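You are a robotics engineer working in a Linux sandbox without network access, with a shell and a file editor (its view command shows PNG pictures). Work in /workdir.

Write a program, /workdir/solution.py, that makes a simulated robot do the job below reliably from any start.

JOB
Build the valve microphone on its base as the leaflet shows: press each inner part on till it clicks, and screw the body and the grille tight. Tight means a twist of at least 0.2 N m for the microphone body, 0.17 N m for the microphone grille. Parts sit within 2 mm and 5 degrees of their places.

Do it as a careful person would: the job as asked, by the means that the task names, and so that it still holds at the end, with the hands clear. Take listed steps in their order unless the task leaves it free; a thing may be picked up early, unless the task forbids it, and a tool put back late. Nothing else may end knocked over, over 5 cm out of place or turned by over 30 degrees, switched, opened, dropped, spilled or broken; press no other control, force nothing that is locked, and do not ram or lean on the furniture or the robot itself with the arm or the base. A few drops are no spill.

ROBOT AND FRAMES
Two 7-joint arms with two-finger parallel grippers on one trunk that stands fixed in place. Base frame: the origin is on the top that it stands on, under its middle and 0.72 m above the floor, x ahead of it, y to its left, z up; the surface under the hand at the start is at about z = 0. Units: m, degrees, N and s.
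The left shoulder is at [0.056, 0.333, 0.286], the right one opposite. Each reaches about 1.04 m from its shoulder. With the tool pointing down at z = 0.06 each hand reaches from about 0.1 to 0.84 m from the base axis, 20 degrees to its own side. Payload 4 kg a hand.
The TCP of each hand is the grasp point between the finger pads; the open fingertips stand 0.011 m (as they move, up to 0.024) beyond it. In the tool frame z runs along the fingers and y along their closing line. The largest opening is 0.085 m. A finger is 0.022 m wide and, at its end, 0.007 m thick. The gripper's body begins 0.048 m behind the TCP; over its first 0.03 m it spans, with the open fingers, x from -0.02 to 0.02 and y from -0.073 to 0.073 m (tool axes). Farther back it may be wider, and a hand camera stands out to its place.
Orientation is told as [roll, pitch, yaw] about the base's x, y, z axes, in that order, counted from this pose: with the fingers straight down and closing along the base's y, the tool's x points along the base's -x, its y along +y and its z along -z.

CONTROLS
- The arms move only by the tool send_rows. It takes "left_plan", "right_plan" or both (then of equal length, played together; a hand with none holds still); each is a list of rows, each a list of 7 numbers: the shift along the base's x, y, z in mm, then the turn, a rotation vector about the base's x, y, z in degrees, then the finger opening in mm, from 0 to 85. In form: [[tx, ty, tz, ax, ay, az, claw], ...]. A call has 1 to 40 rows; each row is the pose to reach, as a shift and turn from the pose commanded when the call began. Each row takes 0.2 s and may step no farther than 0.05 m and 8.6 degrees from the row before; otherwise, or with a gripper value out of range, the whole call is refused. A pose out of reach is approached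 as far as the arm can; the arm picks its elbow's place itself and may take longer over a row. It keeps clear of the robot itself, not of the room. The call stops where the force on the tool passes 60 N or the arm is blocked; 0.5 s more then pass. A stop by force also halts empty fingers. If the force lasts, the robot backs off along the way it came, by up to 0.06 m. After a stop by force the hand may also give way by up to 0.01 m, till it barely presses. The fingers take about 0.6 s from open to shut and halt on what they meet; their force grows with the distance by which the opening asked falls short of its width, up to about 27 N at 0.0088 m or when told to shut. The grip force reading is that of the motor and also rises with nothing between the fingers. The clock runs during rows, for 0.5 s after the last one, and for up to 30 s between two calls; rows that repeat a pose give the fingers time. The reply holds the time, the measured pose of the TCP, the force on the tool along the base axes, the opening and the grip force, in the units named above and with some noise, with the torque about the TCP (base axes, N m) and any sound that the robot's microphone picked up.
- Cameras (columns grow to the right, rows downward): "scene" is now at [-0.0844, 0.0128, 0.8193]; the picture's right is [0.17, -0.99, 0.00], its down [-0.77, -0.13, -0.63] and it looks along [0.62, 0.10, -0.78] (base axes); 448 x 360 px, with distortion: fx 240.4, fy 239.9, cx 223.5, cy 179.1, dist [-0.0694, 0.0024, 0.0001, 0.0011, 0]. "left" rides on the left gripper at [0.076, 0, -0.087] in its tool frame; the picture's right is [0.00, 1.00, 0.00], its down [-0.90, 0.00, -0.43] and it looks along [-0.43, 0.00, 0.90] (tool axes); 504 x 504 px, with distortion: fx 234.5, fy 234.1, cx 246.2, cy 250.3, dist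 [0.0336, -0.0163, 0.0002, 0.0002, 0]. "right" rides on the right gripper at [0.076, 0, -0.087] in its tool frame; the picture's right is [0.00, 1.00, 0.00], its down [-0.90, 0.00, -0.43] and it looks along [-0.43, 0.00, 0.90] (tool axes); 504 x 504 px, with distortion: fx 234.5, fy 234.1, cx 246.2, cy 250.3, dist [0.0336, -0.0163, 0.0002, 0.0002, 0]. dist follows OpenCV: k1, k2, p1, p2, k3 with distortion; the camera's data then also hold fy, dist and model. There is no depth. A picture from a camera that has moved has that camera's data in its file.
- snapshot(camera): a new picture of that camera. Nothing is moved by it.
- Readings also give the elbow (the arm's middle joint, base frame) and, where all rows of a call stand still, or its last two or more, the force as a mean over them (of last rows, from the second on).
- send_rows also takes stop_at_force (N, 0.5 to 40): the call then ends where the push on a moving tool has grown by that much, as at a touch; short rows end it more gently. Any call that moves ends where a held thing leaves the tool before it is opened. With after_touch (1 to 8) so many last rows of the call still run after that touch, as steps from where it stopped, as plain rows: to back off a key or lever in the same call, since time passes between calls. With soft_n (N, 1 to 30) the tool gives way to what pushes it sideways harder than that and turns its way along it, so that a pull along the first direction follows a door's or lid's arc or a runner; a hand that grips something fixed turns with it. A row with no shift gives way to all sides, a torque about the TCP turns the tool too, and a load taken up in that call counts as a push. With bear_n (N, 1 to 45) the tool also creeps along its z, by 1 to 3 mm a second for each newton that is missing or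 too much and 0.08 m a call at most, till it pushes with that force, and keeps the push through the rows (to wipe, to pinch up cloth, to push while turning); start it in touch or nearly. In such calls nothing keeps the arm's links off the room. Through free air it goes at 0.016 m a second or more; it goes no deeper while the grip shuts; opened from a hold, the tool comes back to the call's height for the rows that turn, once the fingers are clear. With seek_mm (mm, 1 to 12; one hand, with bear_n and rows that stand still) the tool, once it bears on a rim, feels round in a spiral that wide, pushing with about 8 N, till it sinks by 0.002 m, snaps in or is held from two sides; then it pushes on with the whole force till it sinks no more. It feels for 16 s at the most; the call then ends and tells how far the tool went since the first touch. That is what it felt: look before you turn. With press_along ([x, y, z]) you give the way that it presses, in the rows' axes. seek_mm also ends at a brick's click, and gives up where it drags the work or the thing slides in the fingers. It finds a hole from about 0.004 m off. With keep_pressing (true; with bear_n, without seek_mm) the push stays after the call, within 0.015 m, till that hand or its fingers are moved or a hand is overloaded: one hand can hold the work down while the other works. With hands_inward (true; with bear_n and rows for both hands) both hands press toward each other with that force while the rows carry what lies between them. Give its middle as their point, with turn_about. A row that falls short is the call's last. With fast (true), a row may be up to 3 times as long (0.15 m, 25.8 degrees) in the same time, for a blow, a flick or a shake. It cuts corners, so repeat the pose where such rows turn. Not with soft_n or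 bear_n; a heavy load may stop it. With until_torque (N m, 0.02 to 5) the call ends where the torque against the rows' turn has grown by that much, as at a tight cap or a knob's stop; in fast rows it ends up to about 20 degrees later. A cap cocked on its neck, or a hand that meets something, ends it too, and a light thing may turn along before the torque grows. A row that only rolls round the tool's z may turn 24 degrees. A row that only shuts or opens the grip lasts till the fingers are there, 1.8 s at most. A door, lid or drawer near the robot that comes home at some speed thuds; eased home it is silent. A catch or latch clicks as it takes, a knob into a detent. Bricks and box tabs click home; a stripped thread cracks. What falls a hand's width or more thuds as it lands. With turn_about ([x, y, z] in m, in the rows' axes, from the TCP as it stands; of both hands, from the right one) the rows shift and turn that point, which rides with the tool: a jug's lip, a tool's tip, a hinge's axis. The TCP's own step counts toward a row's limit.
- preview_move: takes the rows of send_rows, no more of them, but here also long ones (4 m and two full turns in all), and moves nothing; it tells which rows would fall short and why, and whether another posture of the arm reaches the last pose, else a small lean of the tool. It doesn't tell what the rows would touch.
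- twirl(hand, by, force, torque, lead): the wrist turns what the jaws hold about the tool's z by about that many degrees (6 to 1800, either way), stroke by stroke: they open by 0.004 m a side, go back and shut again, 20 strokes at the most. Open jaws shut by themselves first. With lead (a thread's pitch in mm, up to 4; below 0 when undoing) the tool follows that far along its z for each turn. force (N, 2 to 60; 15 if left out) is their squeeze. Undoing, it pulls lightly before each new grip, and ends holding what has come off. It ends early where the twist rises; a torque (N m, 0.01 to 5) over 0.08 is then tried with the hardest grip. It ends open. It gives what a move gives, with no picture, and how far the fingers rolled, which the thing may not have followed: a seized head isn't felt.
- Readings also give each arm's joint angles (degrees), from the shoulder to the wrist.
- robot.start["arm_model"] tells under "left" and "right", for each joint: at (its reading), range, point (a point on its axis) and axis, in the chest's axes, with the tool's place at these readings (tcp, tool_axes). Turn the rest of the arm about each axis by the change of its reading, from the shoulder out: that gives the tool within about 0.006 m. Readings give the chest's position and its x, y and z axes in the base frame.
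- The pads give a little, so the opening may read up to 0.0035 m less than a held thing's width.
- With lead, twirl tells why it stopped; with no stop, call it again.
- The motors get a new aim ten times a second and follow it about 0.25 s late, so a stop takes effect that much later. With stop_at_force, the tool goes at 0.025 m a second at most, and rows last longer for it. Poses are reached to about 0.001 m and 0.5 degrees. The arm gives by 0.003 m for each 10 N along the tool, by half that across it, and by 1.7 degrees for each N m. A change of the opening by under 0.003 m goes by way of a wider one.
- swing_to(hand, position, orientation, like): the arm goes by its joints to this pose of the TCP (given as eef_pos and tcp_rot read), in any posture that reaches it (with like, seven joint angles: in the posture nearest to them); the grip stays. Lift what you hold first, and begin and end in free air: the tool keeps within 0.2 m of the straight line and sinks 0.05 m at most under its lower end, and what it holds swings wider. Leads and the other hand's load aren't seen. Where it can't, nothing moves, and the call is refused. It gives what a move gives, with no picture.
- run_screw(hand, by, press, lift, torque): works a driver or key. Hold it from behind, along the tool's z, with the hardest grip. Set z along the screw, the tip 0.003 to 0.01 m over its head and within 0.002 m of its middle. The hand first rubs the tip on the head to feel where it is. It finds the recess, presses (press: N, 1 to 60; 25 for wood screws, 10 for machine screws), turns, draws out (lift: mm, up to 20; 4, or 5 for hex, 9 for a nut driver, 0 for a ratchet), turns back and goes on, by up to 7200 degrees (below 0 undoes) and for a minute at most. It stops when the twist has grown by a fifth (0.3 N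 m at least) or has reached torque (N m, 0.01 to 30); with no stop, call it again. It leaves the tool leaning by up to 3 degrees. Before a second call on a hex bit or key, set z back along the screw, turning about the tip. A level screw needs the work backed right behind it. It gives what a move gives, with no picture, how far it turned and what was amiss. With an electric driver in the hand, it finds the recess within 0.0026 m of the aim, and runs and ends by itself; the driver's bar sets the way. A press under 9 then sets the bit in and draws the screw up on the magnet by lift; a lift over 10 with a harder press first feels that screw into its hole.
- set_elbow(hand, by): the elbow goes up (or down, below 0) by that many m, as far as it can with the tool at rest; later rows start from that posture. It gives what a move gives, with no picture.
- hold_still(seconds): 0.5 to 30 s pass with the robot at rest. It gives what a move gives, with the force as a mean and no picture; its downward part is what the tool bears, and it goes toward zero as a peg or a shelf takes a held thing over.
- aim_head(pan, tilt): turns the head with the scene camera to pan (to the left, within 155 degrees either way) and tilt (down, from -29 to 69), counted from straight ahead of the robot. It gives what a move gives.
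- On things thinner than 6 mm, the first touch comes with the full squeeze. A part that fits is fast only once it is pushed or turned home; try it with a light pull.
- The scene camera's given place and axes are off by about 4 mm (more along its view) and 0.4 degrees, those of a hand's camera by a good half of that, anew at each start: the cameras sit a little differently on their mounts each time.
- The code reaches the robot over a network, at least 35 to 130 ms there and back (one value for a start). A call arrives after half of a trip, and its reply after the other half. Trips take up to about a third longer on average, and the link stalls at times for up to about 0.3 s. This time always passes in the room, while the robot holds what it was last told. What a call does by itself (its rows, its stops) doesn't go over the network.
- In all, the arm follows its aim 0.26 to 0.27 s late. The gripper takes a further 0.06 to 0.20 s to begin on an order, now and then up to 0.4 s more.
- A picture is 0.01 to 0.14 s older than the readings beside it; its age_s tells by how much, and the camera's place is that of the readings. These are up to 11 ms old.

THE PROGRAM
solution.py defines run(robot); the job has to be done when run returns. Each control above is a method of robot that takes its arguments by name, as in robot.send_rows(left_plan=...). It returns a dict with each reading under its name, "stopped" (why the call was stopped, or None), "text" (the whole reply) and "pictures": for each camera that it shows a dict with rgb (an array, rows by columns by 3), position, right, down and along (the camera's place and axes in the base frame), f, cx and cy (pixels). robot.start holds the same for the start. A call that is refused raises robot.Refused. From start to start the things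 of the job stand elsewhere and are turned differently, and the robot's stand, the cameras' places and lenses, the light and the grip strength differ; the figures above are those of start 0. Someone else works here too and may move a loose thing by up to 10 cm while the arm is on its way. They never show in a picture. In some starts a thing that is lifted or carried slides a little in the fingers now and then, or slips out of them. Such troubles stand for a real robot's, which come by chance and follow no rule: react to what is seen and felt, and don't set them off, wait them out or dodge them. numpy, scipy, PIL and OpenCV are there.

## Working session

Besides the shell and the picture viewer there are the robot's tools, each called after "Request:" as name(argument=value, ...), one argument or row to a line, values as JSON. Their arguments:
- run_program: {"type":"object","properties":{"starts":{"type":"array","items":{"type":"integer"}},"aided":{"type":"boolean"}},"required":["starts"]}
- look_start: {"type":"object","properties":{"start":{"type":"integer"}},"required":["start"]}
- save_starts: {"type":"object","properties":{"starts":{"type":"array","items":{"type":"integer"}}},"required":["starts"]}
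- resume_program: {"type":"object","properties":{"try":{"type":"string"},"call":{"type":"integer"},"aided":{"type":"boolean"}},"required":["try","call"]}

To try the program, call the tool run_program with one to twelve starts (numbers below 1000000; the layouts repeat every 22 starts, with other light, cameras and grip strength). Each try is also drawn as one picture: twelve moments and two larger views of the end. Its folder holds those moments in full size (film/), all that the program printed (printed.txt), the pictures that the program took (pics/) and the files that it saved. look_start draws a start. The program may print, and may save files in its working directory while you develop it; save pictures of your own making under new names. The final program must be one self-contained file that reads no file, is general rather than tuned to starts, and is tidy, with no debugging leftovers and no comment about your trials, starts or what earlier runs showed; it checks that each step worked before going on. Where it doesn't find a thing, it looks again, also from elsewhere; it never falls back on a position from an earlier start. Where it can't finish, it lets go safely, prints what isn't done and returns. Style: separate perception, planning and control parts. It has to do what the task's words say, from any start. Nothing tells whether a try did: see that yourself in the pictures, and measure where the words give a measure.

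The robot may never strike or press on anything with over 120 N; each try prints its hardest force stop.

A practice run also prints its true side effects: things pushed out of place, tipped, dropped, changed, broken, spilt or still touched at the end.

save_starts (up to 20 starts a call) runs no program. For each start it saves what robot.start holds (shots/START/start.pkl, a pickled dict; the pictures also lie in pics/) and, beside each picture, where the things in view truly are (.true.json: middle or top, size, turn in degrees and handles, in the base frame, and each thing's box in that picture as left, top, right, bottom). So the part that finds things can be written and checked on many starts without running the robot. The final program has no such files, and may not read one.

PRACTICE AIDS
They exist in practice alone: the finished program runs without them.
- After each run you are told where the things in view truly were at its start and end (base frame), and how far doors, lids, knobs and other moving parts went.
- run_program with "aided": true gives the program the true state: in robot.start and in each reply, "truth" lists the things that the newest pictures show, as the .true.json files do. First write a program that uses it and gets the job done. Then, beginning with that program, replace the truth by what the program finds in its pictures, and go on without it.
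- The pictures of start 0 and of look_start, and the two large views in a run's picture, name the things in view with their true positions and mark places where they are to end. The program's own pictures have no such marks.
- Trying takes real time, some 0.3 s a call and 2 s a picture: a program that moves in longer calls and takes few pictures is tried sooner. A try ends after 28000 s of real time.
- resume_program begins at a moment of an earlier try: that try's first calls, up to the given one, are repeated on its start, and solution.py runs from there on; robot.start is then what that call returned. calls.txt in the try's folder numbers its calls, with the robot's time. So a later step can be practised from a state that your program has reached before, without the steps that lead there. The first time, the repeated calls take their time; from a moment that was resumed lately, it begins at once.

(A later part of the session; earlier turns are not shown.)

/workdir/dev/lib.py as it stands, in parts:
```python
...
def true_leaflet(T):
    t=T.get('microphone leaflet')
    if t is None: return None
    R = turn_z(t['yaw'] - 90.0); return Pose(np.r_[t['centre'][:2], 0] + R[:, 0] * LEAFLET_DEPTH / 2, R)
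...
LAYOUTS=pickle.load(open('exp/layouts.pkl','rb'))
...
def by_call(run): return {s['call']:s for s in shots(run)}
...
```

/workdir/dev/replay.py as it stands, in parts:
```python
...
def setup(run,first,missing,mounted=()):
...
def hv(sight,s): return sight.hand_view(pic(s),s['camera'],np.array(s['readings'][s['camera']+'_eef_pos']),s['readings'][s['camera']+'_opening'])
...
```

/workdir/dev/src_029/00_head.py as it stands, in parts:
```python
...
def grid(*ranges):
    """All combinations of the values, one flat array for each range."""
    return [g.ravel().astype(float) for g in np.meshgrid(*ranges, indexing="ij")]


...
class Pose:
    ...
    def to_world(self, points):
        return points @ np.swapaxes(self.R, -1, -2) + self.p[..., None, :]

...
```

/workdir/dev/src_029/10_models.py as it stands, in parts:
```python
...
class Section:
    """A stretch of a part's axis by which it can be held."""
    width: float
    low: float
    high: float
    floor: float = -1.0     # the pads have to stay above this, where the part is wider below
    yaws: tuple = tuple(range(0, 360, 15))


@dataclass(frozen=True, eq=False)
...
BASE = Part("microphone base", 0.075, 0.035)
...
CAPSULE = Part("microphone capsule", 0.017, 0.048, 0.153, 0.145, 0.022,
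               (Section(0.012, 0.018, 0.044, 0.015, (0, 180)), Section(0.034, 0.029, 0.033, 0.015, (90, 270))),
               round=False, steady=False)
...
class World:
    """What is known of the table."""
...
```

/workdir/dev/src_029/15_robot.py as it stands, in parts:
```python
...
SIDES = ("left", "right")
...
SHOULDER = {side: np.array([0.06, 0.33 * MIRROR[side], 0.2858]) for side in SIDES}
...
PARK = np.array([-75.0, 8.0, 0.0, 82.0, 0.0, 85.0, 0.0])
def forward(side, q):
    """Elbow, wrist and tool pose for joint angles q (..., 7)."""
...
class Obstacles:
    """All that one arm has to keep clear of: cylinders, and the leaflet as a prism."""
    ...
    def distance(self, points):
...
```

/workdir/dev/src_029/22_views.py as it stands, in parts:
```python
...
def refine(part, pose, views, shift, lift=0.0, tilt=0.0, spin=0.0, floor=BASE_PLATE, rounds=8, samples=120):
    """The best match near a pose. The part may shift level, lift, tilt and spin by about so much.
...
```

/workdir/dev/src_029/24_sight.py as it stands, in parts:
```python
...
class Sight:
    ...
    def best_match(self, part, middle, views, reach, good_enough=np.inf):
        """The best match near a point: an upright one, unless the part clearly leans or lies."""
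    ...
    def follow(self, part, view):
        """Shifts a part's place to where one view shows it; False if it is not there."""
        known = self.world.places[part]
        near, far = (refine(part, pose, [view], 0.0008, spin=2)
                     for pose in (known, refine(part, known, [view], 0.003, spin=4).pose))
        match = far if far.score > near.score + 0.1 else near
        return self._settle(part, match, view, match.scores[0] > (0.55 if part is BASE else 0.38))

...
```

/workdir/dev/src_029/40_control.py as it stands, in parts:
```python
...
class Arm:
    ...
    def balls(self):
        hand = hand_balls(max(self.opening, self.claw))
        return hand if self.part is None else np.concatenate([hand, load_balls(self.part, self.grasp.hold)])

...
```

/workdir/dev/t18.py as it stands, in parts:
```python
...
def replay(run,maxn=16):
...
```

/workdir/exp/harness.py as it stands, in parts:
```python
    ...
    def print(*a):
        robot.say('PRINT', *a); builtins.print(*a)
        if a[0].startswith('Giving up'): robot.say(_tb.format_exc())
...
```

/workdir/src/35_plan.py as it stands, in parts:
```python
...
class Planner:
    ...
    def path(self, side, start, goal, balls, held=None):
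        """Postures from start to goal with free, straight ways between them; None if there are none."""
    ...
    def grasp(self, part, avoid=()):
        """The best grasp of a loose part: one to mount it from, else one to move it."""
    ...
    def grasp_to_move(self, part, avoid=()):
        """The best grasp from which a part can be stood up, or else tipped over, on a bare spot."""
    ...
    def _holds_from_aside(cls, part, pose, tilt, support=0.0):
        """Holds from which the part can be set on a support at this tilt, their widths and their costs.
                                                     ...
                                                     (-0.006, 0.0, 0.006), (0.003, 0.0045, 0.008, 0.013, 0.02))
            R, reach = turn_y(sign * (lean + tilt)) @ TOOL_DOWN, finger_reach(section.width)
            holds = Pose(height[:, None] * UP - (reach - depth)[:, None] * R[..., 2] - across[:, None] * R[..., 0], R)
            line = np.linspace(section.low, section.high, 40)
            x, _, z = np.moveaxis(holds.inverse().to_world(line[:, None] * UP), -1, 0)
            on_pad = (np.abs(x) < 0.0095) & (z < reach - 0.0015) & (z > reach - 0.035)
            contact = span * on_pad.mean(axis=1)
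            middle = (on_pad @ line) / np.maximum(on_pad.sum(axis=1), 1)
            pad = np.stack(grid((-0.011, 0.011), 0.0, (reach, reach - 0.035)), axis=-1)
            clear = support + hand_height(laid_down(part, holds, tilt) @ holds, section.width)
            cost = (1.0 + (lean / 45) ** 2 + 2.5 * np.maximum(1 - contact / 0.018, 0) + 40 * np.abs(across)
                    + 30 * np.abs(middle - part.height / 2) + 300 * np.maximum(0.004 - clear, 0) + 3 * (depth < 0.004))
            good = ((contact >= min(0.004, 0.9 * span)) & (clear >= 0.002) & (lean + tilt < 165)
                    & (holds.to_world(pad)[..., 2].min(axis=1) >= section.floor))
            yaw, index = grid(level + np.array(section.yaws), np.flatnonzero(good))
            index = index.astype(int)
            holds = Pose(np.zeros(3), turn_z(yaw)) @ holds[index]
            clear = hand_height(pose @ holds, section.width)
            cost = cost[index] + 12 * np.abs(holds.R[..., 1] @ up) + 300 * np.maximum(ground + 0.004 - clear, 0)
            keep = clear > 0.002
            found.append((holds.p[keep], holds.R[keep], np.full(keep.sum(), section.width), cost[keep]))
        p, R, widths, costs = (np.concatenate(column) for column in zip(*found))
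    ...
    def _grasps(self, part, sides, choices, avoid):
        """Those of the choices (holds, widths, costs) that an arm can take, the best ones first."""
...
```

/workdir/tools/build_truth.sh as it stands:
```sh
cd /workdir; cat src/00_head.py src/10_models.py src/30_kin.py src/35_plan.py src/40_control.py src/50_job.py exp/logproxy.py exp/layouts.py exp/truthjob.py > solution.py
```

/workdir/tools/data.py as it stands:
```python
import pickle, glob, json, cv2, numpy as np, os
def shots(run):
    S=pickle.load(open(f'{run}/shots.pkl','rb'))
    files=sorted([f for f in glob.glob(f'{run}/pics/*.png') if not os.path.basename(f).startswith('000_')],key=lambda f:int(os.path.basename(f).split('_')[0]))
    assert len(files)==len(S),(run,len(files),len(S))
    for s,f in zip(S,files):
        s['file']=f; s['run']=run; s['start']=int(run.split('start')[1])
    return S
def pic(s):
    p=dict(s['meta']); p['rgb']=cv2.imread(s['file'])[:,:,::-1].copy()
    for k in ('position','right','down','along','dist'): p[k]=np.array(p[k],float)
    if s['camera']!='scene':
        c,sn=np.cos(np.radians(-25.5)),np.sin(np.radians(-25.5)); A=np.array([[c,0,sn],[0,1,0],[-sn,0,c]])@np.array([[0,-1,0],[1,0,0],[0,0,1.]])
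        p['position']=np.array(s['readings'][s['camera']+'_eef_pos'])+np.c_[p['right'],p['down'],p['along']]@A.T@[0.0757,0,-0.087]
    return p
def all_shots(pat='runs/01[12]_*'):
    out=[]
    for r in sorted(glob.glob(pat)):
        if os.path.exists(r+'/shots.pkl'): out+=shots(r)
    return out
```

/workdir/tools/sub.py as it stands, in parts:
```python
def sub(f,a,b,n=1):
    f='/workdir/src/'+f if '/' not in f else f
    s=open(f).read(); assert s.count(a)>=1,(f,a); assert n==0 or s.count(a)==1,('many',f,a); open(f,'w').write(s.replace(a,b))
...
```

```bash
cd /workdir && cp dev/final_029.py solution.py && sed -i 's/032_/033_/' dev/t66.py && python3 dev/t66.py | cut -c1-220; grep -h "RESULT" runs/033_*/log.txt | cut -c1-200 | sort | uniq -c; grep -n -B12 -A4 "upper arm" runs/033_start291/log.txt | cut -c1-260 | head -60
```

```text
runs/033_start286

  z=33 err=[-0.8, -0.5, 0.0] tilt 0/0 (left, 5.2, 0.012, 0.036, slant 0) RESULT fetched 
  z=23 err=[-0.4, -0.4, 0.0] tilt 64/63 (left, 3.1, 0.012, 0.036, slant 45) RESULT fetched 
  z=25 err=[0.7, -0.3, -2.3] tilt 64/85 (left, 3.5, 0.012, 0.036, slant 45) X the microphone capsule  
  z=25 err=[1.0, -0.5, -2.0] tilt 65/81 (left, 7.7, 0.012, 0.036, slant 45) RESULT fetched 
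  z=13 err=[-0.6, -0.4, -6.4] tilt 90/108 None 
  z=7 err=[-0.0, -0.4, -0.2] tilt 91/92 (right, 9.9, 0.034, 0.058, slant 90, [0.22, 0.05, 0.01], 90.0) touch tips 4/4 
  z=7 err=[-0.1, -0.2, -0.2] tilt 93/92 (left, 15.0, 0.034, 0.058, slant 90) RESULT fetched 
runs/033_start287

  z=24 err=[-0.4, -0.3, -0.0] tilt 0/0 (left, 1.0, 0.012, 0.036, slant 0) RESULT fetched 
  z=20 err=[0.0, -0.8, -0.4] tilt 84/78 (left, 21.7, 0.012, 0.024, slant 30) touch tips 7/37 X the fingers met somethi 
  z=20 err=[0.2, 0.0, -0.1] tilt 80/77 (right, 21.0, 0.034, 0.046, slant 90) touch tips 8/31 RESULT fetched 
  z=14 err=[3.4, 13.0, -1.7] tilt 86/101 None X no hand can take the mi 
  z=14 err=[1.7, -0.9, -0.4] tilt 96/101 None X no hand can take the mi 
  z=14 err=[-0.9, -0.8, -1.5] tilt 88/101 None X no hand can take the mi 
  z=14 err=[-0.5, -0.9, -1.9] tilt 90/101 (right, 8.7, 0.034, 0.058, slant 70) touch tips -0/15 RESULT fetched 
  z=19 err=[-0.2, -0.3, 0.2] tilt 88/89 (left, 17.8, 0.034, 0.058, slant 90) touch tips 9/30 RESULT fetched 
runs/033_start288

  z=24 err=[0.3, -0.1, -0.0] tilt 0/0 (right, 0.5, 0.012, 0.036, slant 0) RESULT fetched 
  z=7 err=[0.3, 0.2, -0.5] tilt 90/92 (right, 11.5, 0.034, 0.058, slant 90) touch tips 9/10 X the fingers met somethi 
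  z=7 err=[0.2, 0.3, -0.7] tilt 90/92 (right, 15.6, 0.034, 0.058, slant 90) touch tips 9/11 X the fingers met somethi 
  z=7 err=[0.4, 0.2, -0.4] tilt 90/92 (right, 19.7, 0.034, 0.058, slant 90) touch tips 9/9 RESULT fetched 
  z=21 err=[0.5, -0.2, -0.8] tilt 101/100 (left, 17.5, 0.034, 0.058, slant 90) RESULT fetched 
  z=12 err=[-5.0, -4.2, 1.4] tilt 84/69 None X no hand can take the mi 
  z=12 err=[-0.1, 0.1, -0.7] tilt 77/69 (left, 13.8, 0.034, 0.046, slant 45) RESULT fetched 
runs/033_start290

  z=24 err=[-1.0, 0.2, -0.0] tilt 0/0 (right, 2.2, 0.012, 0.036, slant 0) RESULT fetched 
  z=23 err=[-0.1, -0.5, 0.3] tilt 101/104 None 
  z=23 err=[-2.2, -1.4, -0.8] tilt 90/104 (left, 32.1, 0.012, 0.024, slant 70) touch tips 38/9 X the fingers met somethi 
  z=23 err=[-0.3, -1.1, -7.7] tilt 90/103 (left, 10.2, 0.034, 0.058, slant 70) touch tips 15/9 RESULT fetched 
  z=16 err=[1.9, 1.3, -1.6] tilt 82/96 None X no hand can take the mi 
  z=16 err=[2.2, 1.6, -1.9] tilt 82/96 None X no hand can take the mi 
  z=16 err=[1.9, 1.3, -1.7] tilt 82/96 None X no hand can take the mi 
  z=16 err=[2.2, 1.6, -2.2] tilt 82/96 None X no hand can take the mi 
  z=16 err=[2.1, 1.5, -1.9] tilt 82/96 None X no hand can take the mi 
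  z=16 err=[2.1, 1.3, -1.8] tilt 82/96 None X no hand can take the mi RESULT FAILED  
runs/033_start291

  z=24 err=[-0.2, 0.1, -0.0] tilt 0/0 (left, 0.8, 0.012, 0.036, slant 0) RESULT fetched 
  z=20 err=[-1.3, -1.3, 0.8] tilt 79/72 (left, 18.3, 0.034, 0.046, slant 30) touch tips 35/8 X the fingers met somethi 
  z=20 err=[-1.6, -1.4, 0.5] tilt 79/72 (left, 17.4, 0.034, 0.046, slant 30) touch tips 8/33 X the fingers met somethi 
  z=20 err=[-2.9, -1.7, 1.4] tilt 85/72 (left, 23.7, 0.012, 0.024, slant 70) touch tips 38/11 X the fingers met somethi 
  z=20 err=[-1.4, -2.1, 1.4] tilt 85/73 (right, 29.0, 0.012, 0.024, slant 70) touch tips 41/13 X the fingers met somethi 
  z=20 err=[-0.3, -0.1, -0.0] tilt 76/74 (left, 17.9, 0.034, 0.046, slant 60) touch tips 36/8 X the left arm was stoppe 
  z=20 err=[-1.7, -1.8, 1.0] tilt 83/74 (left, 25.8, 0.034, 0.046, slant 15) touch tips 33/8 X the fingers met somethi RESULT FAILED  
runs/033_start292

  z=24 err=[0.3, 0.0, 0.0] tilt 0/0 (left, 4.3, 0.034, 0.058, slant 30) RESULT fetched 
  z=21 err=[-0.1, -0.5, -3.2] tilt 89/101 (left, 11.5, 0.034, 0.058, slant 45) RESULT fetched X the microphone capsule  
  z=16 err=[0.4, 0.4, 0.4] tilt 90/92 (left, 13.8, 0.034, 0.058, slant 45) RESULT fetched 
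  z=18 err=[0.4, 0.3, 0.8] tilt 87/81 None X no hand can take the mi 
  z=18 err=[0.0, 0.6, 1.0] tilt 87/81 None X no hand can take the mi 
  z=18 err=[0.3, 0.1, 0.4] tilt 86/81 None X no hand can take the mi 
  z=18 err=[0.1, 0.5, 0.7] tilt 86/81 None X no hand can take the mi 
  z=18 err=[0.2, 0.5, 0.7] tilt 86/81 None X no hand can take the mi 
  z=18 err=[0.2, 0.3, 0.6] tilt 87/81 None X no hand can take the mi RESULT FAILED  
      1 # RESULT FAILED capsule the microphone capsule could not be mounted {'name': 'microphone capsule', 'centre': [0.144, 0.174, 0.018], 'size': [0.034, 0.014, 0.048], 'yaw': 151.0, 'tilt': 81, 'foot_top_z
      1 # RESULT FAILED capsule the microphone capsule could not be mounted {'name': 'microphone capsule', 'centre': [0.332, -0.144, 0.016], 'size': [0.034, 0.014, 0.048], 'yaw': 55.0, 'tilt': 96, 'foot_top_z
      1 # RESULT FAILED capsule the microphone capsule could not be mounted {'name': 'microphone capsule', 'centre': [0.736, 0.263, 0.02], 'size': [0.034, 0.014, 0.048], 'yaw': -128.0, 'tilt': 74, 'foot_top_z
      3 # RESULT fetched capsule 0
      3 # RESULT fetched capsule 1
      6 # RESULT fetched capsule 2
      6 # RESULT fetched capsule 3
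      4 # RESULT fetched valve 0
      6 # RESULT fetched valve 1
222-# settle capsule True [1.09, 0.98] err=[-0.2, 0.1, -0.2] tilt 76/74
223-158 t=364.0 swing_to r   p=[0.7207,-0.5069,0.3122] r=[21.1,8.3,-130.9] F=[-0.5,0.5,-0.7] M=[0.0,0.0,0.0] o=0.0852 q=[-14,37,0,58,2,63,61] 
224-159 t=367.9 swing_to r   p=[0.1632,-0.7165,0.3945] r=[-0.2,5.1,105.0] F=[-0.4,0.9,0.4] M=[-0.01,0.03,0.03] o=0.0852 q=[-75,8,1,82,0,85,1] 
225-160 t=371.3 swing_to l   p=[0.5265,0.6563,0.3179] r=[0.8,2.3,-125.1] F=[-0.3,0.4,0.2] M=[0.04,-0.01,-0.01] o=0.0853 q=[-35,35,0,56,0,87,-20] 
226-161 t=374.0 swing_to l   p=[0.7428,0.2679,0.1679] r=[-0.2,-0.1,-145.8] F=[0.1,0.7,0.3] M=[0.05,0.0,0.01] o=0.0853 q=[5,62,-2,28,2,89,-40] 
227-162 snapshot left look microphone capsule
228-# settle capsule True [1.09, 0.97, 0.92] err=[-0.3, -0.1, -0.0] tilt 76/74
229-# grasp ('left', 17.9, 0.034, 0.046, 'slant 60', None, 0.0) 0.4s
230-163 t=381.1 swing_to l   p=[0.7387,0.316,0.1072] r=[26.3,12.9,145.4] F=[-0.3,0.0,-0.2] M=[0.0,0.01,0.0] o=0.0853 q=[-11,74,-1,20,-27,96,48] 
231-164 t=382.8  l 3x[0.0,0.0,0.0,0.0,0.0,0.0,46.0]  p=[0.7387,0.316,0.1072] r=[26.3,12.9,145.4] F=[0.3,-0.1,0.6] M=[0.04,-0.01,0.01] o=0.046 q=[-11,74,-1,20,-27,96,48] 
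232-165 snapshot left pre microphone capsule
233-# settle capsule True [0.91] err=[-1.0, -1.1, -0.0] tilt 76/74
234:166 t=384.6  l 3x[-0.3,-17.4,-37.2,-4.1,4.2,1.4,46.0]  p=[0.7419,0.2995,0.0801] r=[31.5,12.3,148.0] F=[-0.1,-0.1,1.7] M=[0.03,0.03,0.04] o=0.046 q=[-11,85,-2,3,-29,105,42] ['the left upper arm leant on something,up to 30 N','hardest press of base,trunk or 
235-167 snapshot left pre microphone capsule
236-# settle capsule True [0.95] err=[-1.0, -1.2, -0.0] tilt 76/74
237:168 t=387.6  l 10x[-6.8,-13.9,-29.8,-0.2,0.9,-0.0,46.0] {'stop_at_force': 3.0} p=[0.7316,0.2856,0.044] r=[32.6,11.2,148.1] F=[0.0,-1.2,1.0] M=[-0.01,-0.02,0.0] o=0.046 q=[-10,82,-3,16,-28,96,45] ['the left upper arm leant on something,up to 32 N','hardest 
238-169 t=389.3  l 5x[3.5,0.0,6.3,0.0,0.0,0.0,46.0] {'stop_at_force': 3.0} p=[0.7348,0.2857,0.0502] r=[32.7,11.2,148.1] F=[-0.2,0.1,0.8] M=[-0.01,-0.03,0.0] o=0.046 q=[-10,83,-3,12,-28,99,44] ['hardest press of base,trunk or arm so far: 45 N']
239-170 t=390.7  l 5x[-1.9,-8.7,-13.1,0.0,0.0,0.0,46.0] {'stop_at_force': 3.0} p=[0.7341,0.2816,0.044] r=[32.6,11.1,148.1] F=[-0.1,-0.1,0.0] M=[0.03,-0.01,0.03] o=0.046 q=[-10,83,-3,14,-28,97,44] ['hardest press of base,trunk or arm so far: 45 N','stopped in r
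240-171 t=392.1  l 6x[-1.2,-4.6,-6.9,0.0,0.0,0.0,46.0] {'stop_at_force': 3.0} p=[0.7344,0.2818,0.0438] r=[32.7,11.1,148.1] F=[-0.7,-0.9,1.1] M=[0.01,0.04,0.02] o=0.046 q=[-10,83,-3,14,-28,98,44] ['hardest press of base,trunk or arm so far: 45 N','stopped in ro
241-172 t=393.3  l 2x[0.3,0.9,1.4,0.0,0.0,0.0,46.0]  p=[0.7345,0.2826,0.0445] r=[32.7,11.2,148.1] F=[-0.7,-0.3,0.5] M=[0.01,0.02,0.0] o=0.046 q=[-10,83,-3,14,-28,98,44] ['hardest press of base,trunk or arm so far: 45 N']
242:173 t=395.5  l 3x[9.4,37.8,58.9,0.2,-0.6,0.1,46.0]  p=[0.7375,0.296,0.0828] r=[31.6,12.2,148.0] F=[0.1,-0.2,0.2] M=[0.02,-0.03,0.01] o=0.046 q=[-11,80,-3,13,-28,100,44] ['the left upper arm leant on something,up to 45 N','hardest press of base,trunk or arm
243:# PRINT Trying again: the left arm was stopped: stopped in row 1 (left hand): the arm was blocked (upper arm on something outside); the commanded pose is now the measured one.
244-174 t=400.5 swing_to l   p=[0.7805,0.3299,0.2] r=[-30.0,1.9,92.8] F=[-0.1,-0.4,0.3] M=[0.0,0.0,0.01] o=0.046 q=[-1,42,-1,73,0,35,87] ['hardest press of base,trunk or arm so far: 63 N','stops so far: 1']
245-175 t=404.9 swing_to l   p=[0.7107,0.2719,0.1798] r=[-52.8,-33.9,61.5] F=[-0.3,0.6,-0.5] M=[0.01,0.0,0.01] o=0.046 q=[4,37,0,118,1,-35,130] ['hardest press of base,trunk or arm so far: 63 N','stops so far: 1']
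246-176 t=406.6  l 3x[0.0,0.0,0.0,0.0,0.0,0.0,85.0]  p=[0.7108,0.2719,0.1797] r=[-52.8,-33.9,61.6] F=[-0.5,-0.1,-0.3] M=[0.02,0.0,-0.01] o=0.085 q=[4,37,-1,118,1,-35,130] ['hardest press of base,trunk or arm so far: 63 N','stops so far: 1']
247-177 snapshot left look microphone capsule
```

```bash
cd /workdir && sed -n 60,161p src/15_robot.py; grep -n "def grip" -A22 src/40_control.py; grep -l "leant on" runs/*/log.txt runs/*/printed.txt runs/*/calls.txt 2>/dev/null
```

```text
HEAD = ((-0.09, 0.0, 0.66), (-0.1, 0.0, 0.92), 0.09)


def finger_reach(opening):
    """How far the fingertips stand beyond the TCP."""
    return float(np.interp(opening, [0.0, 0.03, 0.052, 0.07, 0.085],
                           [0.0241, 0.0237, 0.0205, 0.016, 0.0109]))


def hand_balls(opening, shuts_to=None):
    """Balls (x, y, z, radius) in the tool's frame that cover the hand."""
    tip, y = finger_reach(opening if shuts_to is None else shuts_to), opening / 2
    finger = [(x, y + out, tip, 0.0) for x in (-0.011, 0.011) for out in (0.0, 0.007)]
    finger += [(x, y + 0.004, tip - back, 0.004) for x in (-0.007, 0.0, 0.007)
               for back in (0.004, 0.012)]
    finger += [(x, y + 0.007, tip - 0.024, 0.007) for x in (-0.005, 0.005)]
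    finger += [(0.0, y + 0.013, tip - 0.038, 0.013), (0.0, y + 0.017, tip - 0.056, 0.017),
               (0.0, min(y + 0.02, 0.054), -0.066, 0.021), (0.0, 0.018, -0.07, 0.022)]
    finger += [(x, 0.018, -0.044, 0.013) for x in (-0.008, 0.008)]
    rest = [(0.0, 0.0, -0.10, 0.041), (0.0, 0.0, -0.14, 0.045), (0.0, 0.0, -0.19, 0.05),
            (0.0, 0.0, -0.25, 0.052), (0.076, 0.0, -0.095, 0.024), (0.05, 0.0, -0.115, 0.02)]
    return np.concatenate([finger, np.array(finger) * [1, -1, 1, 1], rest])


def hand_height(tools, opening):
    """The height of the hand's lowest point for each of these tool poses."""
    balls = hand_balls(opening)
    return tools.p[:, 2] + (tools.R[:, 2] @ balls[:, :3].T - balls[:, 3]).min(axis=1)


def gripper_solids(opening):
    """The corners, in the tool's frame, of convex solids that cover what its camera sees of the gripper."""
    def slab(x, y0, y1, z):
        return [(side * x, y, z) for side in (-1, 1) for y in (y0, y1)]

    tip, y = finger_reach(opening), opening / 2 - 0.003
    finger = np.array(slab(0.013, y, y + 0.013, tip + 0.002) + slab(0.013, y, y + 0.03, tip - 0.04))
    links = np.array(slab(0.021, y, y + 0.036, tip - 0.036) + slab(0.021, 0.008, 0.075, -0.064))
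    palm = np.array(slab(0.02, -0.03, 0.03, -0.045) + slab(0.038, -0.045, 0.045, -0.075))
    return [finger, finger * [1, -1, 1], links, links * [1, -1, 1], palm]


def load_balls(part, hold):
    """Balls that cover a part held with the tool at the pose hold in the part's frame."""
    points = part.hull(hold.inverse())
    return np.c_[points, np.zeros(len(points))]


def robot_rods(parked):
    """(start, end, radius) of the trunk, the shoulders' posts and the arms that are parked."""
    rods = [*TRUNK] + [(SHOULDER[side] * [1, 1, 0], SHOULDER[side] + 0.05 * UP, 0.052) for side in SIDES]
    for side in parked:
        elbow, wrist, tool = forward(side, PARK)
        rods += [(SHOULDER[side], elbow, 0.07), (elbow, wrist, 0.07), (wrist, tool.p, 0.10)]
    return rods


class Obstacles:
    """All that one arm has to keep clear of: cylinders, and the leaflet as a prism."""

    def __init__(self, world, side, without=()):
        rods = robot_rods([OTHER[side]]) + [HEAD]
        for part, pose in world.places.items():
            if part in without:
                continue
            if part is BASE:
                rods.append((pose.p, pose.p + BASE_PLATE * UP, BASE.radius))
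                rods.append((pose.p, pose.p + world.stack_top * UP, BODY.radius))
            else:
                rods.append((pose.p, pose.p + part.height * pose.axis, part.radius))
        self.start, end, self.radius = (np.array(column, float) for column in zip(*rods))
        self.axis, self.length = unit(end - self.start), length(end - self.start)
        self.leaflet = world.leaflet

    def distance(self, points):
        flat = points.reshape(-1, 3)
        along = flat @ self.axis.T - np.sum(self.start * self.axis, axis=1)
        square = (np.sum(flat ** 2, axis=1)[:, None] - 2 * flat @ self.start.T
                  + np.sum(self.start ** 2, axis=1))
        beside = np.sqrt(np.maximum(square - along ** 2, 0.0)) - self.radius
        gaps = cylinder_gap(beside, np.maximum(-along, along - self.length)).min(axis=1)
        if self.leaflet is not None:
            x, y, z = self.leaflet.to_local(flat).T
            front = unit([LEAFLET_HEIGHT, LEAFLET_LEAN])
            back = unit([-LEAFLET_HEIGHT, LEAFLET_DEPTH - LEAFLET_LEAN])
            faces = [front[0] * x + front[1] * z, back[0] * (x + LEAFLET_DEPTH) + back[1] * z,
                     np.abs(y) - LEAFLET_WIDTH / 2, z - LEAFLET_HEIGHT]
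            gaps = np.minimum(gaps, np.max(faces, axis=0) - 0.005)
        return gaps.reshape(points.shape[:-1])

    def clearance(self, side, q, balls):
        """For postures q (n, 7): the least gap to any obstacle, and the lowest point's height."""
        elbow, wrist, tool = forward(side, q)
        upper = [SHOULDER[side] + share * (elbow - SHOULDER[side]) for share in (0.45, 0.65, 0.85)]
        lower = [elbow + share * (wrist - elbow) for share in (0.0, 0.25, 0.5, 0.75, 1.0)]
        points = np.concatenate([tool.to_world(balls[:, :3]), np.stack(upper + lower, axis=1)], axis=1)
        radii = np.r_[balls[:, 3], 0.055, 0.055, 0.06, 0.065, 0.06, 0.055, 0.052, 0.052]
        return (self.distance(points) - radii).min(axis=1), (points[..., 2] - radii).min(axis=1)

    def in_sight(self, eye, point, width):
        line = np.linspace(eye, point + 0.03 * unit(eye - point), 25)
        return bool(np.all(self.distance(line) > width * np.linspace(0.0, 1.0, 25)))
197:    def grip(self, part, grasp):
198-        """Shuts the fingers; True if something as wide as the part is between them."""
199-        self.set_opening(grasp.width - SQUEEZE)
200-        if -0.004 < self.opening - grasp.width < 0.003:
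201-            self.part, self.grasp = part, grasp
202-        return self.part is not None
203-
204-    def release(self, width):
205-        self.part = None
206-        self.set_opening(width)
runs/019_start135/log.txt
runs/033_start291/log.txt
```

View /workdir/runs/033_start291/film.png

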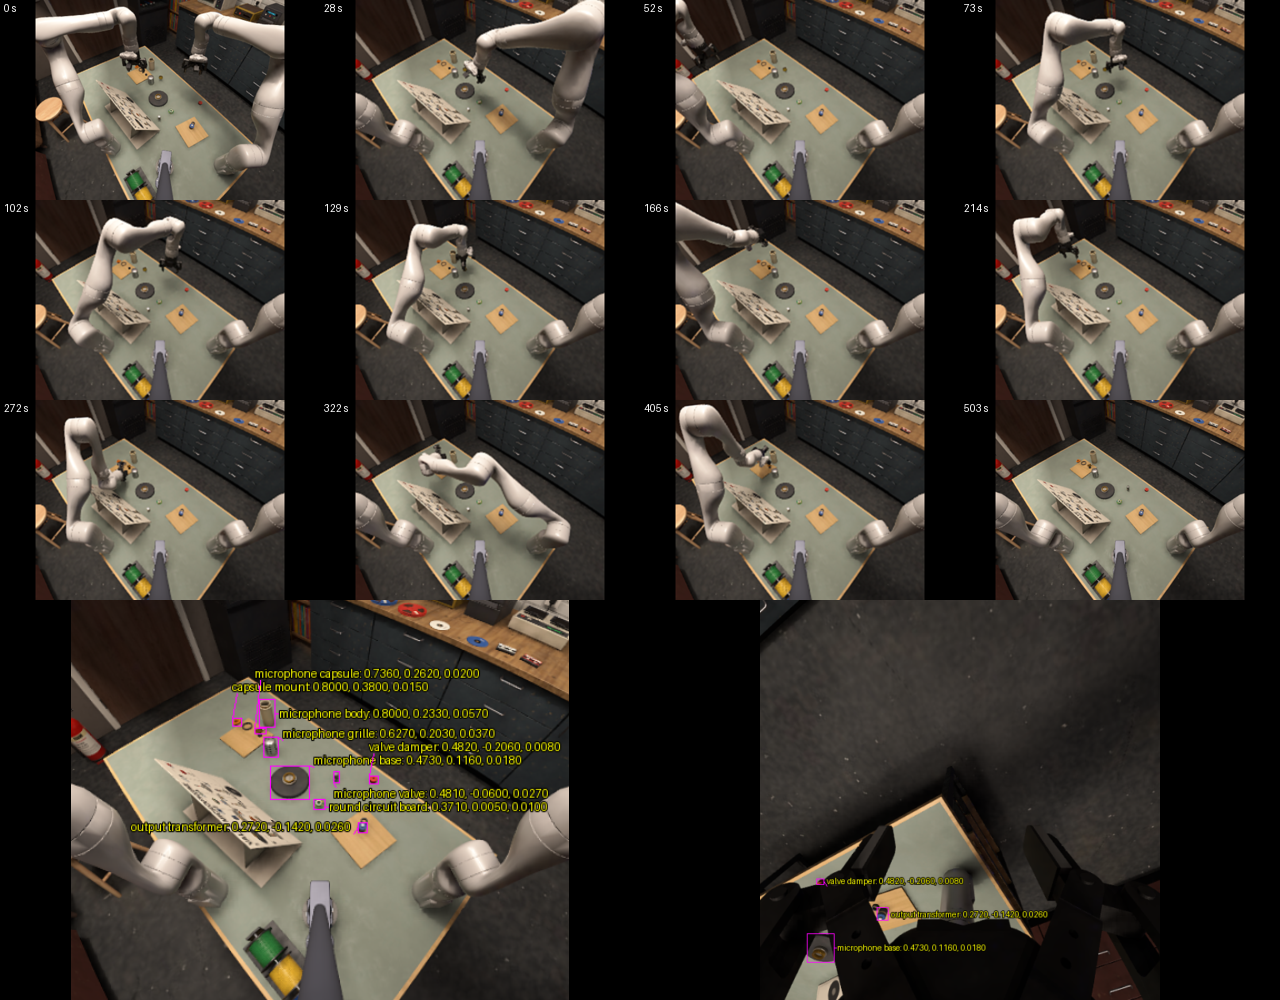

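```bash
cd /workdir && cat > dev/t72.py <<'E'
exec(open('/workdir/dev/lib.py').read())
def gaps(w,side,q):
    e,wr,t=forward(side,q); ob=Obstacles(w,side); out=[]
    for us,ur,ls,lr in (((.45,.65,.85),(.055,.055,.06),np.linspace(0,1,5),(.065,.06,.055,.052,.052)),(np.linspace(.3,.9,7),np.linspace(.06,.06,7),np.linspace(0,1,9),np.interp(np.linspace(0,1,9),(0,.6),(.065,.052)))):
        P=np.stack([SHOULDER[side]+s*(e-SHOULDER[side]) for s in us]+[e+s*(wr-e) for s in ls],1)
        out.append((ob.distance(P)-np.r_[ur,lr]).min(1))
    return np.array(out)*1000
for run in sorted(glob.glob('runs/02[78]_*'))+['runs/019_start135','runs/033_start291']:
    st=int(run.split('start')[1]); w=World(); w.leaflet=true_leaflet({**LAYOUTS[st%22],**shots(run)[-1]['all_truth']})
    if w.leaflet is None: continue
    rows={'left':[],'right':[]}; res=[]
    for l in open(run+'/log.txt'):
        m=re.match(r'(\d+) t=[\d.]+ \w* ([lr]) .* q=(\[.*?\])(.*)',l)
        if m and int(m[1])>6: rows['left' if m[2]=='l' else 'right'].append((int(m[1]),eval(m[3]),'leant' in m[4]))
    for side,r in rows.items():
        g=gaps(w,side,np.array([x[1] for x in r],float)); i=g[1].argmin(); res.append((side,r[i][0],g[:,i].round().tolist()))
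        for k,x in enumerate(r):
            if x[2] or st==291 and 163<=x[0]<=173: print('   ',x,g[:,k].round())
    print(run,res)
E
python3 dev/t72.py
```

```text
runs/027_start227 [('left', 121, [62.0, -6.0]), ('right', 35, [62.0, -6.0])]
runs/027_start228 [('left', 278, [62.0, -6.0]), ('right', 331, [62.0, -6.0])]
runs/027_start229 [('left', 50, [62.0, -6.0]), ('right', 9, [63.0, -5.0])]
runs/027_start230 [('left', 115, [62.0, -6.0]), ('right', 13, [62.0, -6.0])]
runs/027_start231 [('left', 189, [62.0, -6.0]), ('right', 72, [62.0, -6.0])]
runs/027_start232 [('left', 294, [62.0, -6.0]), ('right', 78, [62.0, -6.0])]
runs/027_start233 [('left', 224, [62.0, -6.0]), ('right', 40, [34.0, -6.0])]
runs/027_start234 [('left', 276, [62.0, -6.0]), ('right', 9, [62.0, -6.0])]
runs/027_start235 [('left', 58, [62.0, -6.0]), ('right', 35, [64.0, -3.0])]
Traceback (most recent call last):
  File "/workdir/dev/t72.py", line 9, in <module>
    st=int(run.split('start')[1]); w=World(); w.leaflet=true_leaflet({**LAYOUTS[st%22],**shots(run)[-1]['all_truth']})
                                                                                         ~~~~~^^^^^
  File "/workdir/tools/data.py", line 3, in shots
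    S=pickle.load(open(f'{run}/shots.pkl','rb'))
                  ~~~~^^^^^^^^^^^^^^^^^^^^^^^^^
FileNotFoundError: [Errno 2] No such file or directory: 'runs/027_start236/shots.pkl'
```

```bash
cd /workdir && sed -i 's/np.linspace(.3,.9,7),np.linspace(.06,.06,7)/np.linspace(.4,.9,6),np.linspace(.055,.06,6)/; s/^    st=int(run/    if not os.path.exists(run+"\/shots.pkl"): continue\n    st=int(run/' dev/t72.py && python3 dev/t72.py
```

```text
runs/027_start227 [('left', 333, [3.0, 3.0]), ('right', 246, [36.0, 36.0])]
runs/027_start228 [('left', 42, [62.0, 41.0]), ('right', 331, [62.0, 41.0])]
runs/027_start229 [('left', 177, [33.0, 33.0]), ('right', 9, [63.0, 42.0])]
runs/027_start230 [('left', 115, [62.0, 41.0]), ('right', 13, [62.0, 41.0])]
runs/027_start231 [('left', 299, [46.0, 27.0]), ('right', 29, [42.0, 33.0])]
runs/027_start232 [('left', 307, [22.0, 22.0]), ('right', 189, [39.0, 34.0])]
runs/027_start233 [('left', 273, [35.0, 32.0]), ('right', 40, [34.0, 34.0])]
runs/027_start234 [('left', 276, [62.0, 41.0]), ('right', 9, [62.0, 41.0])]
runs/027_start235 [('left', 383, [26.0, 26.0]), ('right', 35, [64.0, 44.0])]
runs/027_start237 [('left', 221, [40.0, 40.0]), ('right', 9, [62.0, 41.0])]
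runs/028_start216 [('left', 189, [40.0, 40.0]), ('right', 266, [56.0, 41.0])]
runs/028_start236 [('left', 259, [20.0, 14.0]), ('right', 10, [63.0, 42.0])]
runs/028_start238 [('left', 198, [37.0, 37.0]), ('right', 275, [62.0, 41.0])]
runs/028_start239 [('left', 387, [30.0, 22.0]), ('right', 8, [67.0, 47.0])]
runs/028_start240 [('left', 51, [62.0, 41.0]), ('right', 11, [62.0, 41.0])]
runs/028_start241 [('left', 44, [20.0, 14.0]), ('right', 78, [62.0, 41.0])]
runs/028_start242 [('left', 51, [62.0, 41.0]), ('right', 13, [62.0, 41.0])]
runs/028_start243 [('left', 335, [62.0, 41.0]), ('right', 9, [66.0, 45.0])]
runs/028_start244 [('left', 8, [66.0, 45.0]), ('right', 51, [62.0, 41.0])]
runs/028_start245 [('left', 378, [34.0, 34.0]), ('right', 236, [62.0, 41.0])]
runs/028_start246 [('left', 278, [48.0, 38.0]), ('right', 80, [62.0, 41.0])]
runs/028_start247 [('left', 231, [30.0, 22.0]), ('right', 8, [71.0, 50.0])]Traceback (most recent call last):
  File "/workdir/dev/t72.py", line 10, in <module>
    st=int(run.split('start')[1]); w=World(); w.leaflet=true_leaflet({**LAYOUTS[st%22],**shots(run)[-1]['all_truth']})
                                                                                         ~~~~~^^^^^
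  File "/workdir/tools/data.py", line 5, in shots
    assert len(files)==len(S),(run,len(files),len(S))
           ^^^^^^^^^^^^^^^^^^
AssertionError: ('runs/019_start135', 0, 86)
```

```bash
cd /workdir && sed "s/sorted(glob.glob('runs\/02\[78\]_\*'))+\['runs\/019_start135',/[/" dev/t72.py > /tmp/t.py && python3 /tmp/t.py; grep -E "^33[0-4] " runs/027_start227/log.txt | cut -c1-230; grep -B6 "^330 " runs/027_start227/log.txt | cut -c1-150
```

```text
    (163, [-11, 74, -1, 20, -27, 96, 48], False) [14.  8.]
    (164, [-11, 74, -1, 20, -27, 96, 48], False) [14.  8.]
    (166, [-11, 85, -2, 3, -29, 105, 42], True) [-22. -21.]
    (168, [-10, 82, -3, 16, -28, 96, 45], True) [-12. -14.]
    (169, [-10, 83, -3, 12, -28, 99, 44], False) [-15. -14.]
    (170, [-10, 83, -3, 14, -28, 97, 44], False) [-15. -14.]
    (171, [-10, 83, -3, 14, -28, 98, 44], False) [-15. -14.]
    (172, [-10, 83, -3, 14, -28, 98, 44], False) [-15. -14.]
    (173, [-11, 80, -3, 13, -28, 100, 44], True) [-5. -9.]
runs/033_start291 [('left', 166, [-22.0, -21.0]), ('right', 150, [35.0, 35.0])]
330 snapshot left look microphone capsule
331 t=733.7 swing_to l   p=[0.2879,-0.289,0.1099] r=[0.3,0.0,101.3] F=[-1.1,-0.6,0.1] M=[-0.02,-0.01,0.01] o=0.0852 q=[70,58,0,48,0,74,9] 
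332 snapshot left look microphone capsule
333 t=738.5 swing_to l   p=[0.1918,-0.3219,0.1259] r=[0.1,0.0,147.6] F=[0.0,-0.4,0.1] M=[-0.01,-0.01,-0.01] o=0.0852 q=[79,58,0,45,0,77,-46] 
334 t=740.2  l 3x[0.0,0.0,0.0,0.0,0.0,0.0,36.0]  p=[0.1926,-0.3222,0.126] r=[0.1,0.0,147.6] F=[0.1,-0.5,0.0] M=[-0.03,-0.02,0.02] o=0.0363 q=[78,58,0,44,0,77,-46] 
326 t=720.7 swing_to l   p=[0.1257,-0.084,0.2204] r=[25.1,-2.2,17.3] F=[0.6,0.3,0.4] M=[-0.05,0.02,-0.01] o=0.0852 q=[78,38,-4,74,1,93,81] 
327 snapshot left badge
# settle base True [1.15] err=[0.2, 0.3, -0.5] tilt 0/0
# badge from -179 -178.55477516705136 true -178.0
328 t=724.7 swing_to l   p=[0.252,-0.2403,0.1903] r=[0.1,-0.1,-28.7] F=[-0.3,0.3,-0.3] M=[0.02,0.0,-0.02] o=0.0852 q=[72,45,1,60,0,75,138] 
329 t=726.1 swing_to l   p=[0.2513,-0.2401,0.1103] r=[0.1,-0.1,-28.7] F=[-0.8,0.9,0.0] M=[0.04,-0.01,-0.01] o=0.0852 q=[72,49,1,67,-1,64,138] 
330 snapshot left look microphone capsule
```

```bash
cd /workdir && python3 - <<'E'
import sys; sys.path.insert(0,'tools')
from sub import sub
sub('15_robot.py','''for share in (0.45, 0.65, 0.85)]''','''for share in np.linspace(0.45, 0.85, 5)]''')
sub('15_robot.py','''for share in (0.0, 0.25, 0.5, 0.75, 1.0)]''','''for share in np.linspace(0.0, 1.0, 9)]''')
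sub('15_robot.py','''radii = np.r_[balls[:, 3], 0.055, 0.055, 0.06, 0.065, 0.06, 0.055, 0.052, 0.052]''','''radii = np.r_[balls[:, 3], np.linspace(0.055, 0.06, 5), np.linspace(0.065, 0.045, 9).clip(0.052)]''')
sub('24_sight.py','''        near, far = (refine(part, pose, [view], 0.0008, spin=2)
                     for pose in (known, refine(part, known, [view], 0.003, spin=4).pose))''','''        spin = 2 if known.tilt < 4 else 0       # one view does not show well how a lying part has rolled
        near, far = (refine(part, pose, [view], 0.0008, spin=spin)
                     for pose in (known, refine(part, known, [view], 0.003, spin=2 * spin).pose))''')
sub('10_models.py','''    yaws: tuple = tuple(range(0, 360, 15))
''','''    yaws: tuple = tuple(range(0, 360, 15))
    ceiling: float = 1.0    # the pads have to stay below this, where the part is wider above
''')
sub('10_models.py','''(Section(0.012, 0.018, 0.044, 0.015, (0, 180)), Section(0.034, 0.029, 0.033, 0.015, (90, 270))),''','''(Section(0.012, 0.018, 0.044, 0.015, (0, 180)), Section(0.034, 0.029, 0.033, 0.015, (90, 270)),
                Section(0.0132, 0.009, 0.0145, ceiling=0.0155)),''')
sub('35_plan.py','''            pad = np.stack(grid((-0.011, 0.011), 0.0, (reach, reach - 0.035)), axis=-1)
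''','''            pad = holds.to_world(np.stack(grid((-0.011, 0.011), 0.0, (reach, reach - 0.035)), axis=-1))[..., 2]
            floor = max(section.floor, part.entry - part.seat) if support else section.floor
''')
sub('35_plan.py','''& (holds.to_world(pad)[..., 2].min(axis=1) >= section.floor))''','''& (pad.min(axis=1) >= floor) & (pad.max(axis=1) <= section.ceiling))''')
E
cat > dev/t73.py <<'E'
exec(open('/workdir/dev/replay.py').read())
for run in sys.argv[1:]:
    L=open(run+'/log.txt').read().split('\n'); S=by_call(run); looks=[]; seen=set()
    for l in L:
        m=re.match(r'(\d+) snapshot \w+ (pre|look) (.*)',l)
        if m: looks=looks+[int(m[1])] if m[2]=='look' and m[3]=='microphone capsule' else []
        if l.startswith('# grasp') and len(looks)>=3:
            ks=looks[-3:]; looks=[]; t=S[ks[-1]]['all_truth'][CAPSULE.name]; key=tuple(np.round(t['centre'],2))
            if key in seen: continue
            seen.add(key)
            sight,_,T=setup(run,ks[0],()); sight.world.front=float(T[BASE.name]['yaw'])-90
            V=[hv(sight,S[k]) for k in ks]; sight.world.places[CAPSULE]=pose=sight.best_match(CAPSULE,np.array(t['centre']),V,0.005).pose
            pl=Planner(sight.world,lambda:{s:PARK for s in SIDES},sight.seen_free); t0=time.time()
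            d=lambda g:g and (g.side,round(float(g.cost),1),float(g.width),round(float(g.opening),3),round(180-g.hold.tilt),g.tilt,g.spot is not None,'y-tilt %.0f'%np.degrees(np.arcsin((pose@g.hold).R[2,1])))
            h,w,c=pl._holds_from_aside(CAPSULE,pose,90.0); k=w==0.0132
            print(run[-3:],t['centre'],'tilt %.0f/%d roll %.0f'%(pose.tilt,t['tilt'],np.degrees(np.arcsin(pose.R[2,0]))),'was',l[8:45],'| now',d(pl.grasp(CAPSULE)),'| move',d(pl.grasp_to_move(CAPSULE)),'| neck',k.sum(),d(next(pl._grasps(CAPSULE,SIDES,(h[k],w[k],c[k]),()),None)),'%.0fs'%(time.time()-t0),flush=True)
E
(timeout 120 python3 dev/t73.py runs/033_start29[012] > /tmp/a.txt 2>&1 & timeout 120 python3 dev/t73.py runs/033_start28[678] > /tmp/b.txt 2>&1; wait); cat /tmp/a.txt /tmp/b.txt
```

```text
290 [0.285, -0.158, 0.023] tilt 86/104 roll 28 was None 0.2s | now ('right', 25.1, 0.012, 0.024, 90, 0.0, False, 'y-tilt 62') | move ('left', 24.7, 0.012, 0.024, 60, 0.0, True, 'y-tilt 62') | neck 78 ('left', 5.7, 0.0132, 0.037, 90, 0.0, False, 'y-tilt 2') 0s
290 [0.332, -0.144, 0.016] tilt 82/96 roll -40 was None 0.1s | now ('left', 7.9, 0.0132, 0.037, 90, 90.0, True, 'y-tilt -5') | move ('left', 7.9, 0.0132, 0.037, 90, 90.0, True, 'y-tilt -5') | neck 10 ('left', 7.9, 0.0132, 0.037, 90, 0.0, False, 'y-tilt -5') 0s
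291 [0.725, 0.263, 0.02] tilt 79/72 roll 29 was ('left', 18.3, 0.034, 0.046, 'slant 3 | now ('left', 18.3, 0.034, 0.046, 30, 0.0, False, 'y-tilt 29') | move ('left', 18.3, 0.034, 0.046, 30, 0.0, True, 'y-tilt 29') | neck 50 ('left', 13.7, 0.0132, 0.025, 90, 0.0, False, 'y-tilt -15') 1s
291 [0.732, 0.263, 0.02] tilt 74/73 roll 25 was ('right', 29.0, 0.012, 0.024, 'slant  | now ('left', 15.3, 0.034, 0.046, 45, 0.0, False, 'y-tilt 25') | move ('left', 15.3, 0.034, 0.046, 45, 0.0, True, 'y-tilt 25') | neck 24 None 0s
291 [0.736, 0.263, 0.02] tilt 76/74 roll 25 was ('left', 17.9, 0.034, 0.046, 'slant 6 | now ('left', 19.5, 0.034, 0.046, 0, 0.0, False, 'y-tilt 25') | move ('left', 15.8, 0.034, 0.046, 45, 0.0, True, 'y-tilt 25') | neck 26 None 0s
292 [0.203, 0.165, 0.021] tilt 89/101 roll 13 was ('left', 11.5, 0.034, 0.058, 'slant 4 | now ('left', 12.3, 0.034, 0.058, 45, 0.0, False, 'y-tilt -13') | move ('right', 13.3, 0.034, 0.058, 45, 0.0, True, 'y-tilt 13') | neck 64 ('right', 5.6, 0.0132, 0.037, 90, 0.0, False, 'y-tilt -2') 0s
292 [0.235, 0.193, 0.016] tilt 90/92 roll 4 was ('left', 13.8, 0.034, 0.058, 'slant 4 | now ('left', 9.7, 0.034, 0.058, 45, 0.0, False, 'y-tilt -4') | move ('right', 11.8, 0.034, 0.058, 70, 0.0, True, 'y-tilt -4') | neck 52 ('right', 7.0, 0.0132, 0.037, 90, 0.0, False, 'y-tilt 4') 0s
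292 [0.144, 0.174, 0.018] tilt 87/81 roll -19 was None 0.1s | now ('right', 6.3, 0.0132, 0.037, 90, 90.0, True, 'y-tilt 4') | move ('right', 6.3, 0.0132, 0.037, 90, 90.0, True, 'y-tilt 4') | neck 62 ('right', 6.3, 0.0132, 0.037, 90, 0.0, False, 'y-tilt 4') 0s
286 [0.279, 0.126, 0.023] tilt 64/63 roll -64 was ('left', 3.1, 0.012, 0.036, 'slant 45 | now ('left', 3.9, 0.012, 0.036, 45, 0.0, False, 'y-tilt 0') | move ('left', 3.9, 0.012, 0.036, 45, 0.0, True, 'y-tilt 0') | neck 16 ('right', 9.4, 0.0132, 0.037, 90, 0.0, False, 'y-tilt -0') 0s
286 [0.323, 0.148, 0.025] tilt 64/85 roll -64 was ('left', 3.5, 0.012, 0.036, 'slant 45 | now ('left', 4.1, 0.012, 0.036, 45, 0.0, False, 'y-tilt -0') | move ('right', 5.6, 0.012, 0.036, 45, 0.0, True, 'y-tilt 0') | neck 14 ('right', 11.4, 0.0132, 0.037, 90, 0.0, False, 'y-tilt 0') 1s
286 [0.313, 0.258, 0.013] tilt 90/108 roll -5 was None 0.0s | now None | move None | neck 2 None 0s
286 [0.315, 0.261, 0.007] tilt 91/92 roll 2 was ('right', 9.9, 0.034, 0.058, 'slant 9 | now ('left', 8.7, 0.0132, 0.037, 90, 90.0, True, 'y-tilt 2') | move ('left', 8.7, 0.0132, 0.037, 90, 90.0, True, 'y-tilt 2') | neck 2 ('left', 8.7, 0.0132, 0.037, 90, 0.0, False, 'y-tilt 2') 0s
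286 [0.211, 0.03, 0.007] tilt 93/92 roll -1 was ('left', 15.0, 0.034, 0.058, 'slant 9 | now ('left', 13.5, 0.034, 0.058, 90, 0.0, False, 'y-tilt -1') | move ('right', 5.5, 0.0132, 0.037, 90, 90.0, True, 'y-tilt -1') | neck 4 ('right', 5.5, 0.0132, 0.037, 90, 0.0, False, 'y-tilt -1') 0s
287 [0.25, 0.151, 0.02] tilt 83/78 roll 37 was ('left', 21.7, 0.012, 0.024, 'slant 3 | now ('left', 23.1, 0.012, 0.024, 30, 0.0, False, 'y-tilt -52') | move ('left', 23.1, 0.012, 0.024, 30, 0.0, True, 'y-tilt -52') | neck 44 ('right', 7.9, 0.0132, 0.037, 90, 0.0, False, 'y-tilt 7') 1s
287 [0.307, 0.126, 0.014] tilt 86/101 roll -28 was None 0.1s | now ('right', 7.6, 0.0132, 0.037, 90, 90.0, True, 'y-tilt 2') | move ('right', 7.6, 0.0132, 0.037, 90, 90.0, True, 'y-tilt 2') | neck 12 ('right', 7.6, 0.0132, 0.037, 90, 0.0, False, 'y-tilt 2') 0s
287 [0.188, 0.138, 0.019] tilt 88/89 roll -19 was ('left', 17.8, 0.034, 0.058, 'slant 9 | now ('left', 16.5, 0.034, 0.058, 90, 0.0, False, 'y-tilt -19') | move ('left', 16.9, 0.034, 0.046, 70, 0.0, True, 'y-tilt 19') | neck 72 ('right', 6.0, 0.0132, 0.037, 90, 0.0, False, 'y-tilt -4') 0s
288 [0.491, -0.278, 0.007] tilt 90/92 roll 0 was ('right', 11.5, 0.034, 0.058, 'slant  | now ('right', 12.0, 0.034, 0.058, 90, 0.0, False, 'y-tilt -0') | move ('right', 8.0, 0.034, 0.058, 90, 90.0, True, 'y-tilt -0') | neck 2 None 0s
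288 [0.494, 0.281, 0.021] tilt 101/100 roll -14 was ('left', 17.5, 0.034, 0.058, 'slant 9 | now ('left', 16.4, 0.034, 0.058, 90, 0.0, False, 'y-tilt 14') | move ('left', 5.2, 0.0132, 0.037, 90, 90.0, True, 'y-tilt -0') | neck 90 ('left', 5.2, 0.0132, 0.037, 90, 0.0, False, 'y-tilt -0') 0s
288 [0.532, 0.324, 0.012] tilt 84/69 roll -21 was None 0.1s | now ('left', 7.3, 0.0132, 0.037, 90, 90.0, True, 'y-tilt 6') | move ('left', 7.3, 0.0132, 0.037, 90, 90.0, True, 'y-tilt 6') | neck 12 ('left', 7.3, 0.0132, 0.037, 90, 0.0, False, 'y-tilt 6') 0s
```

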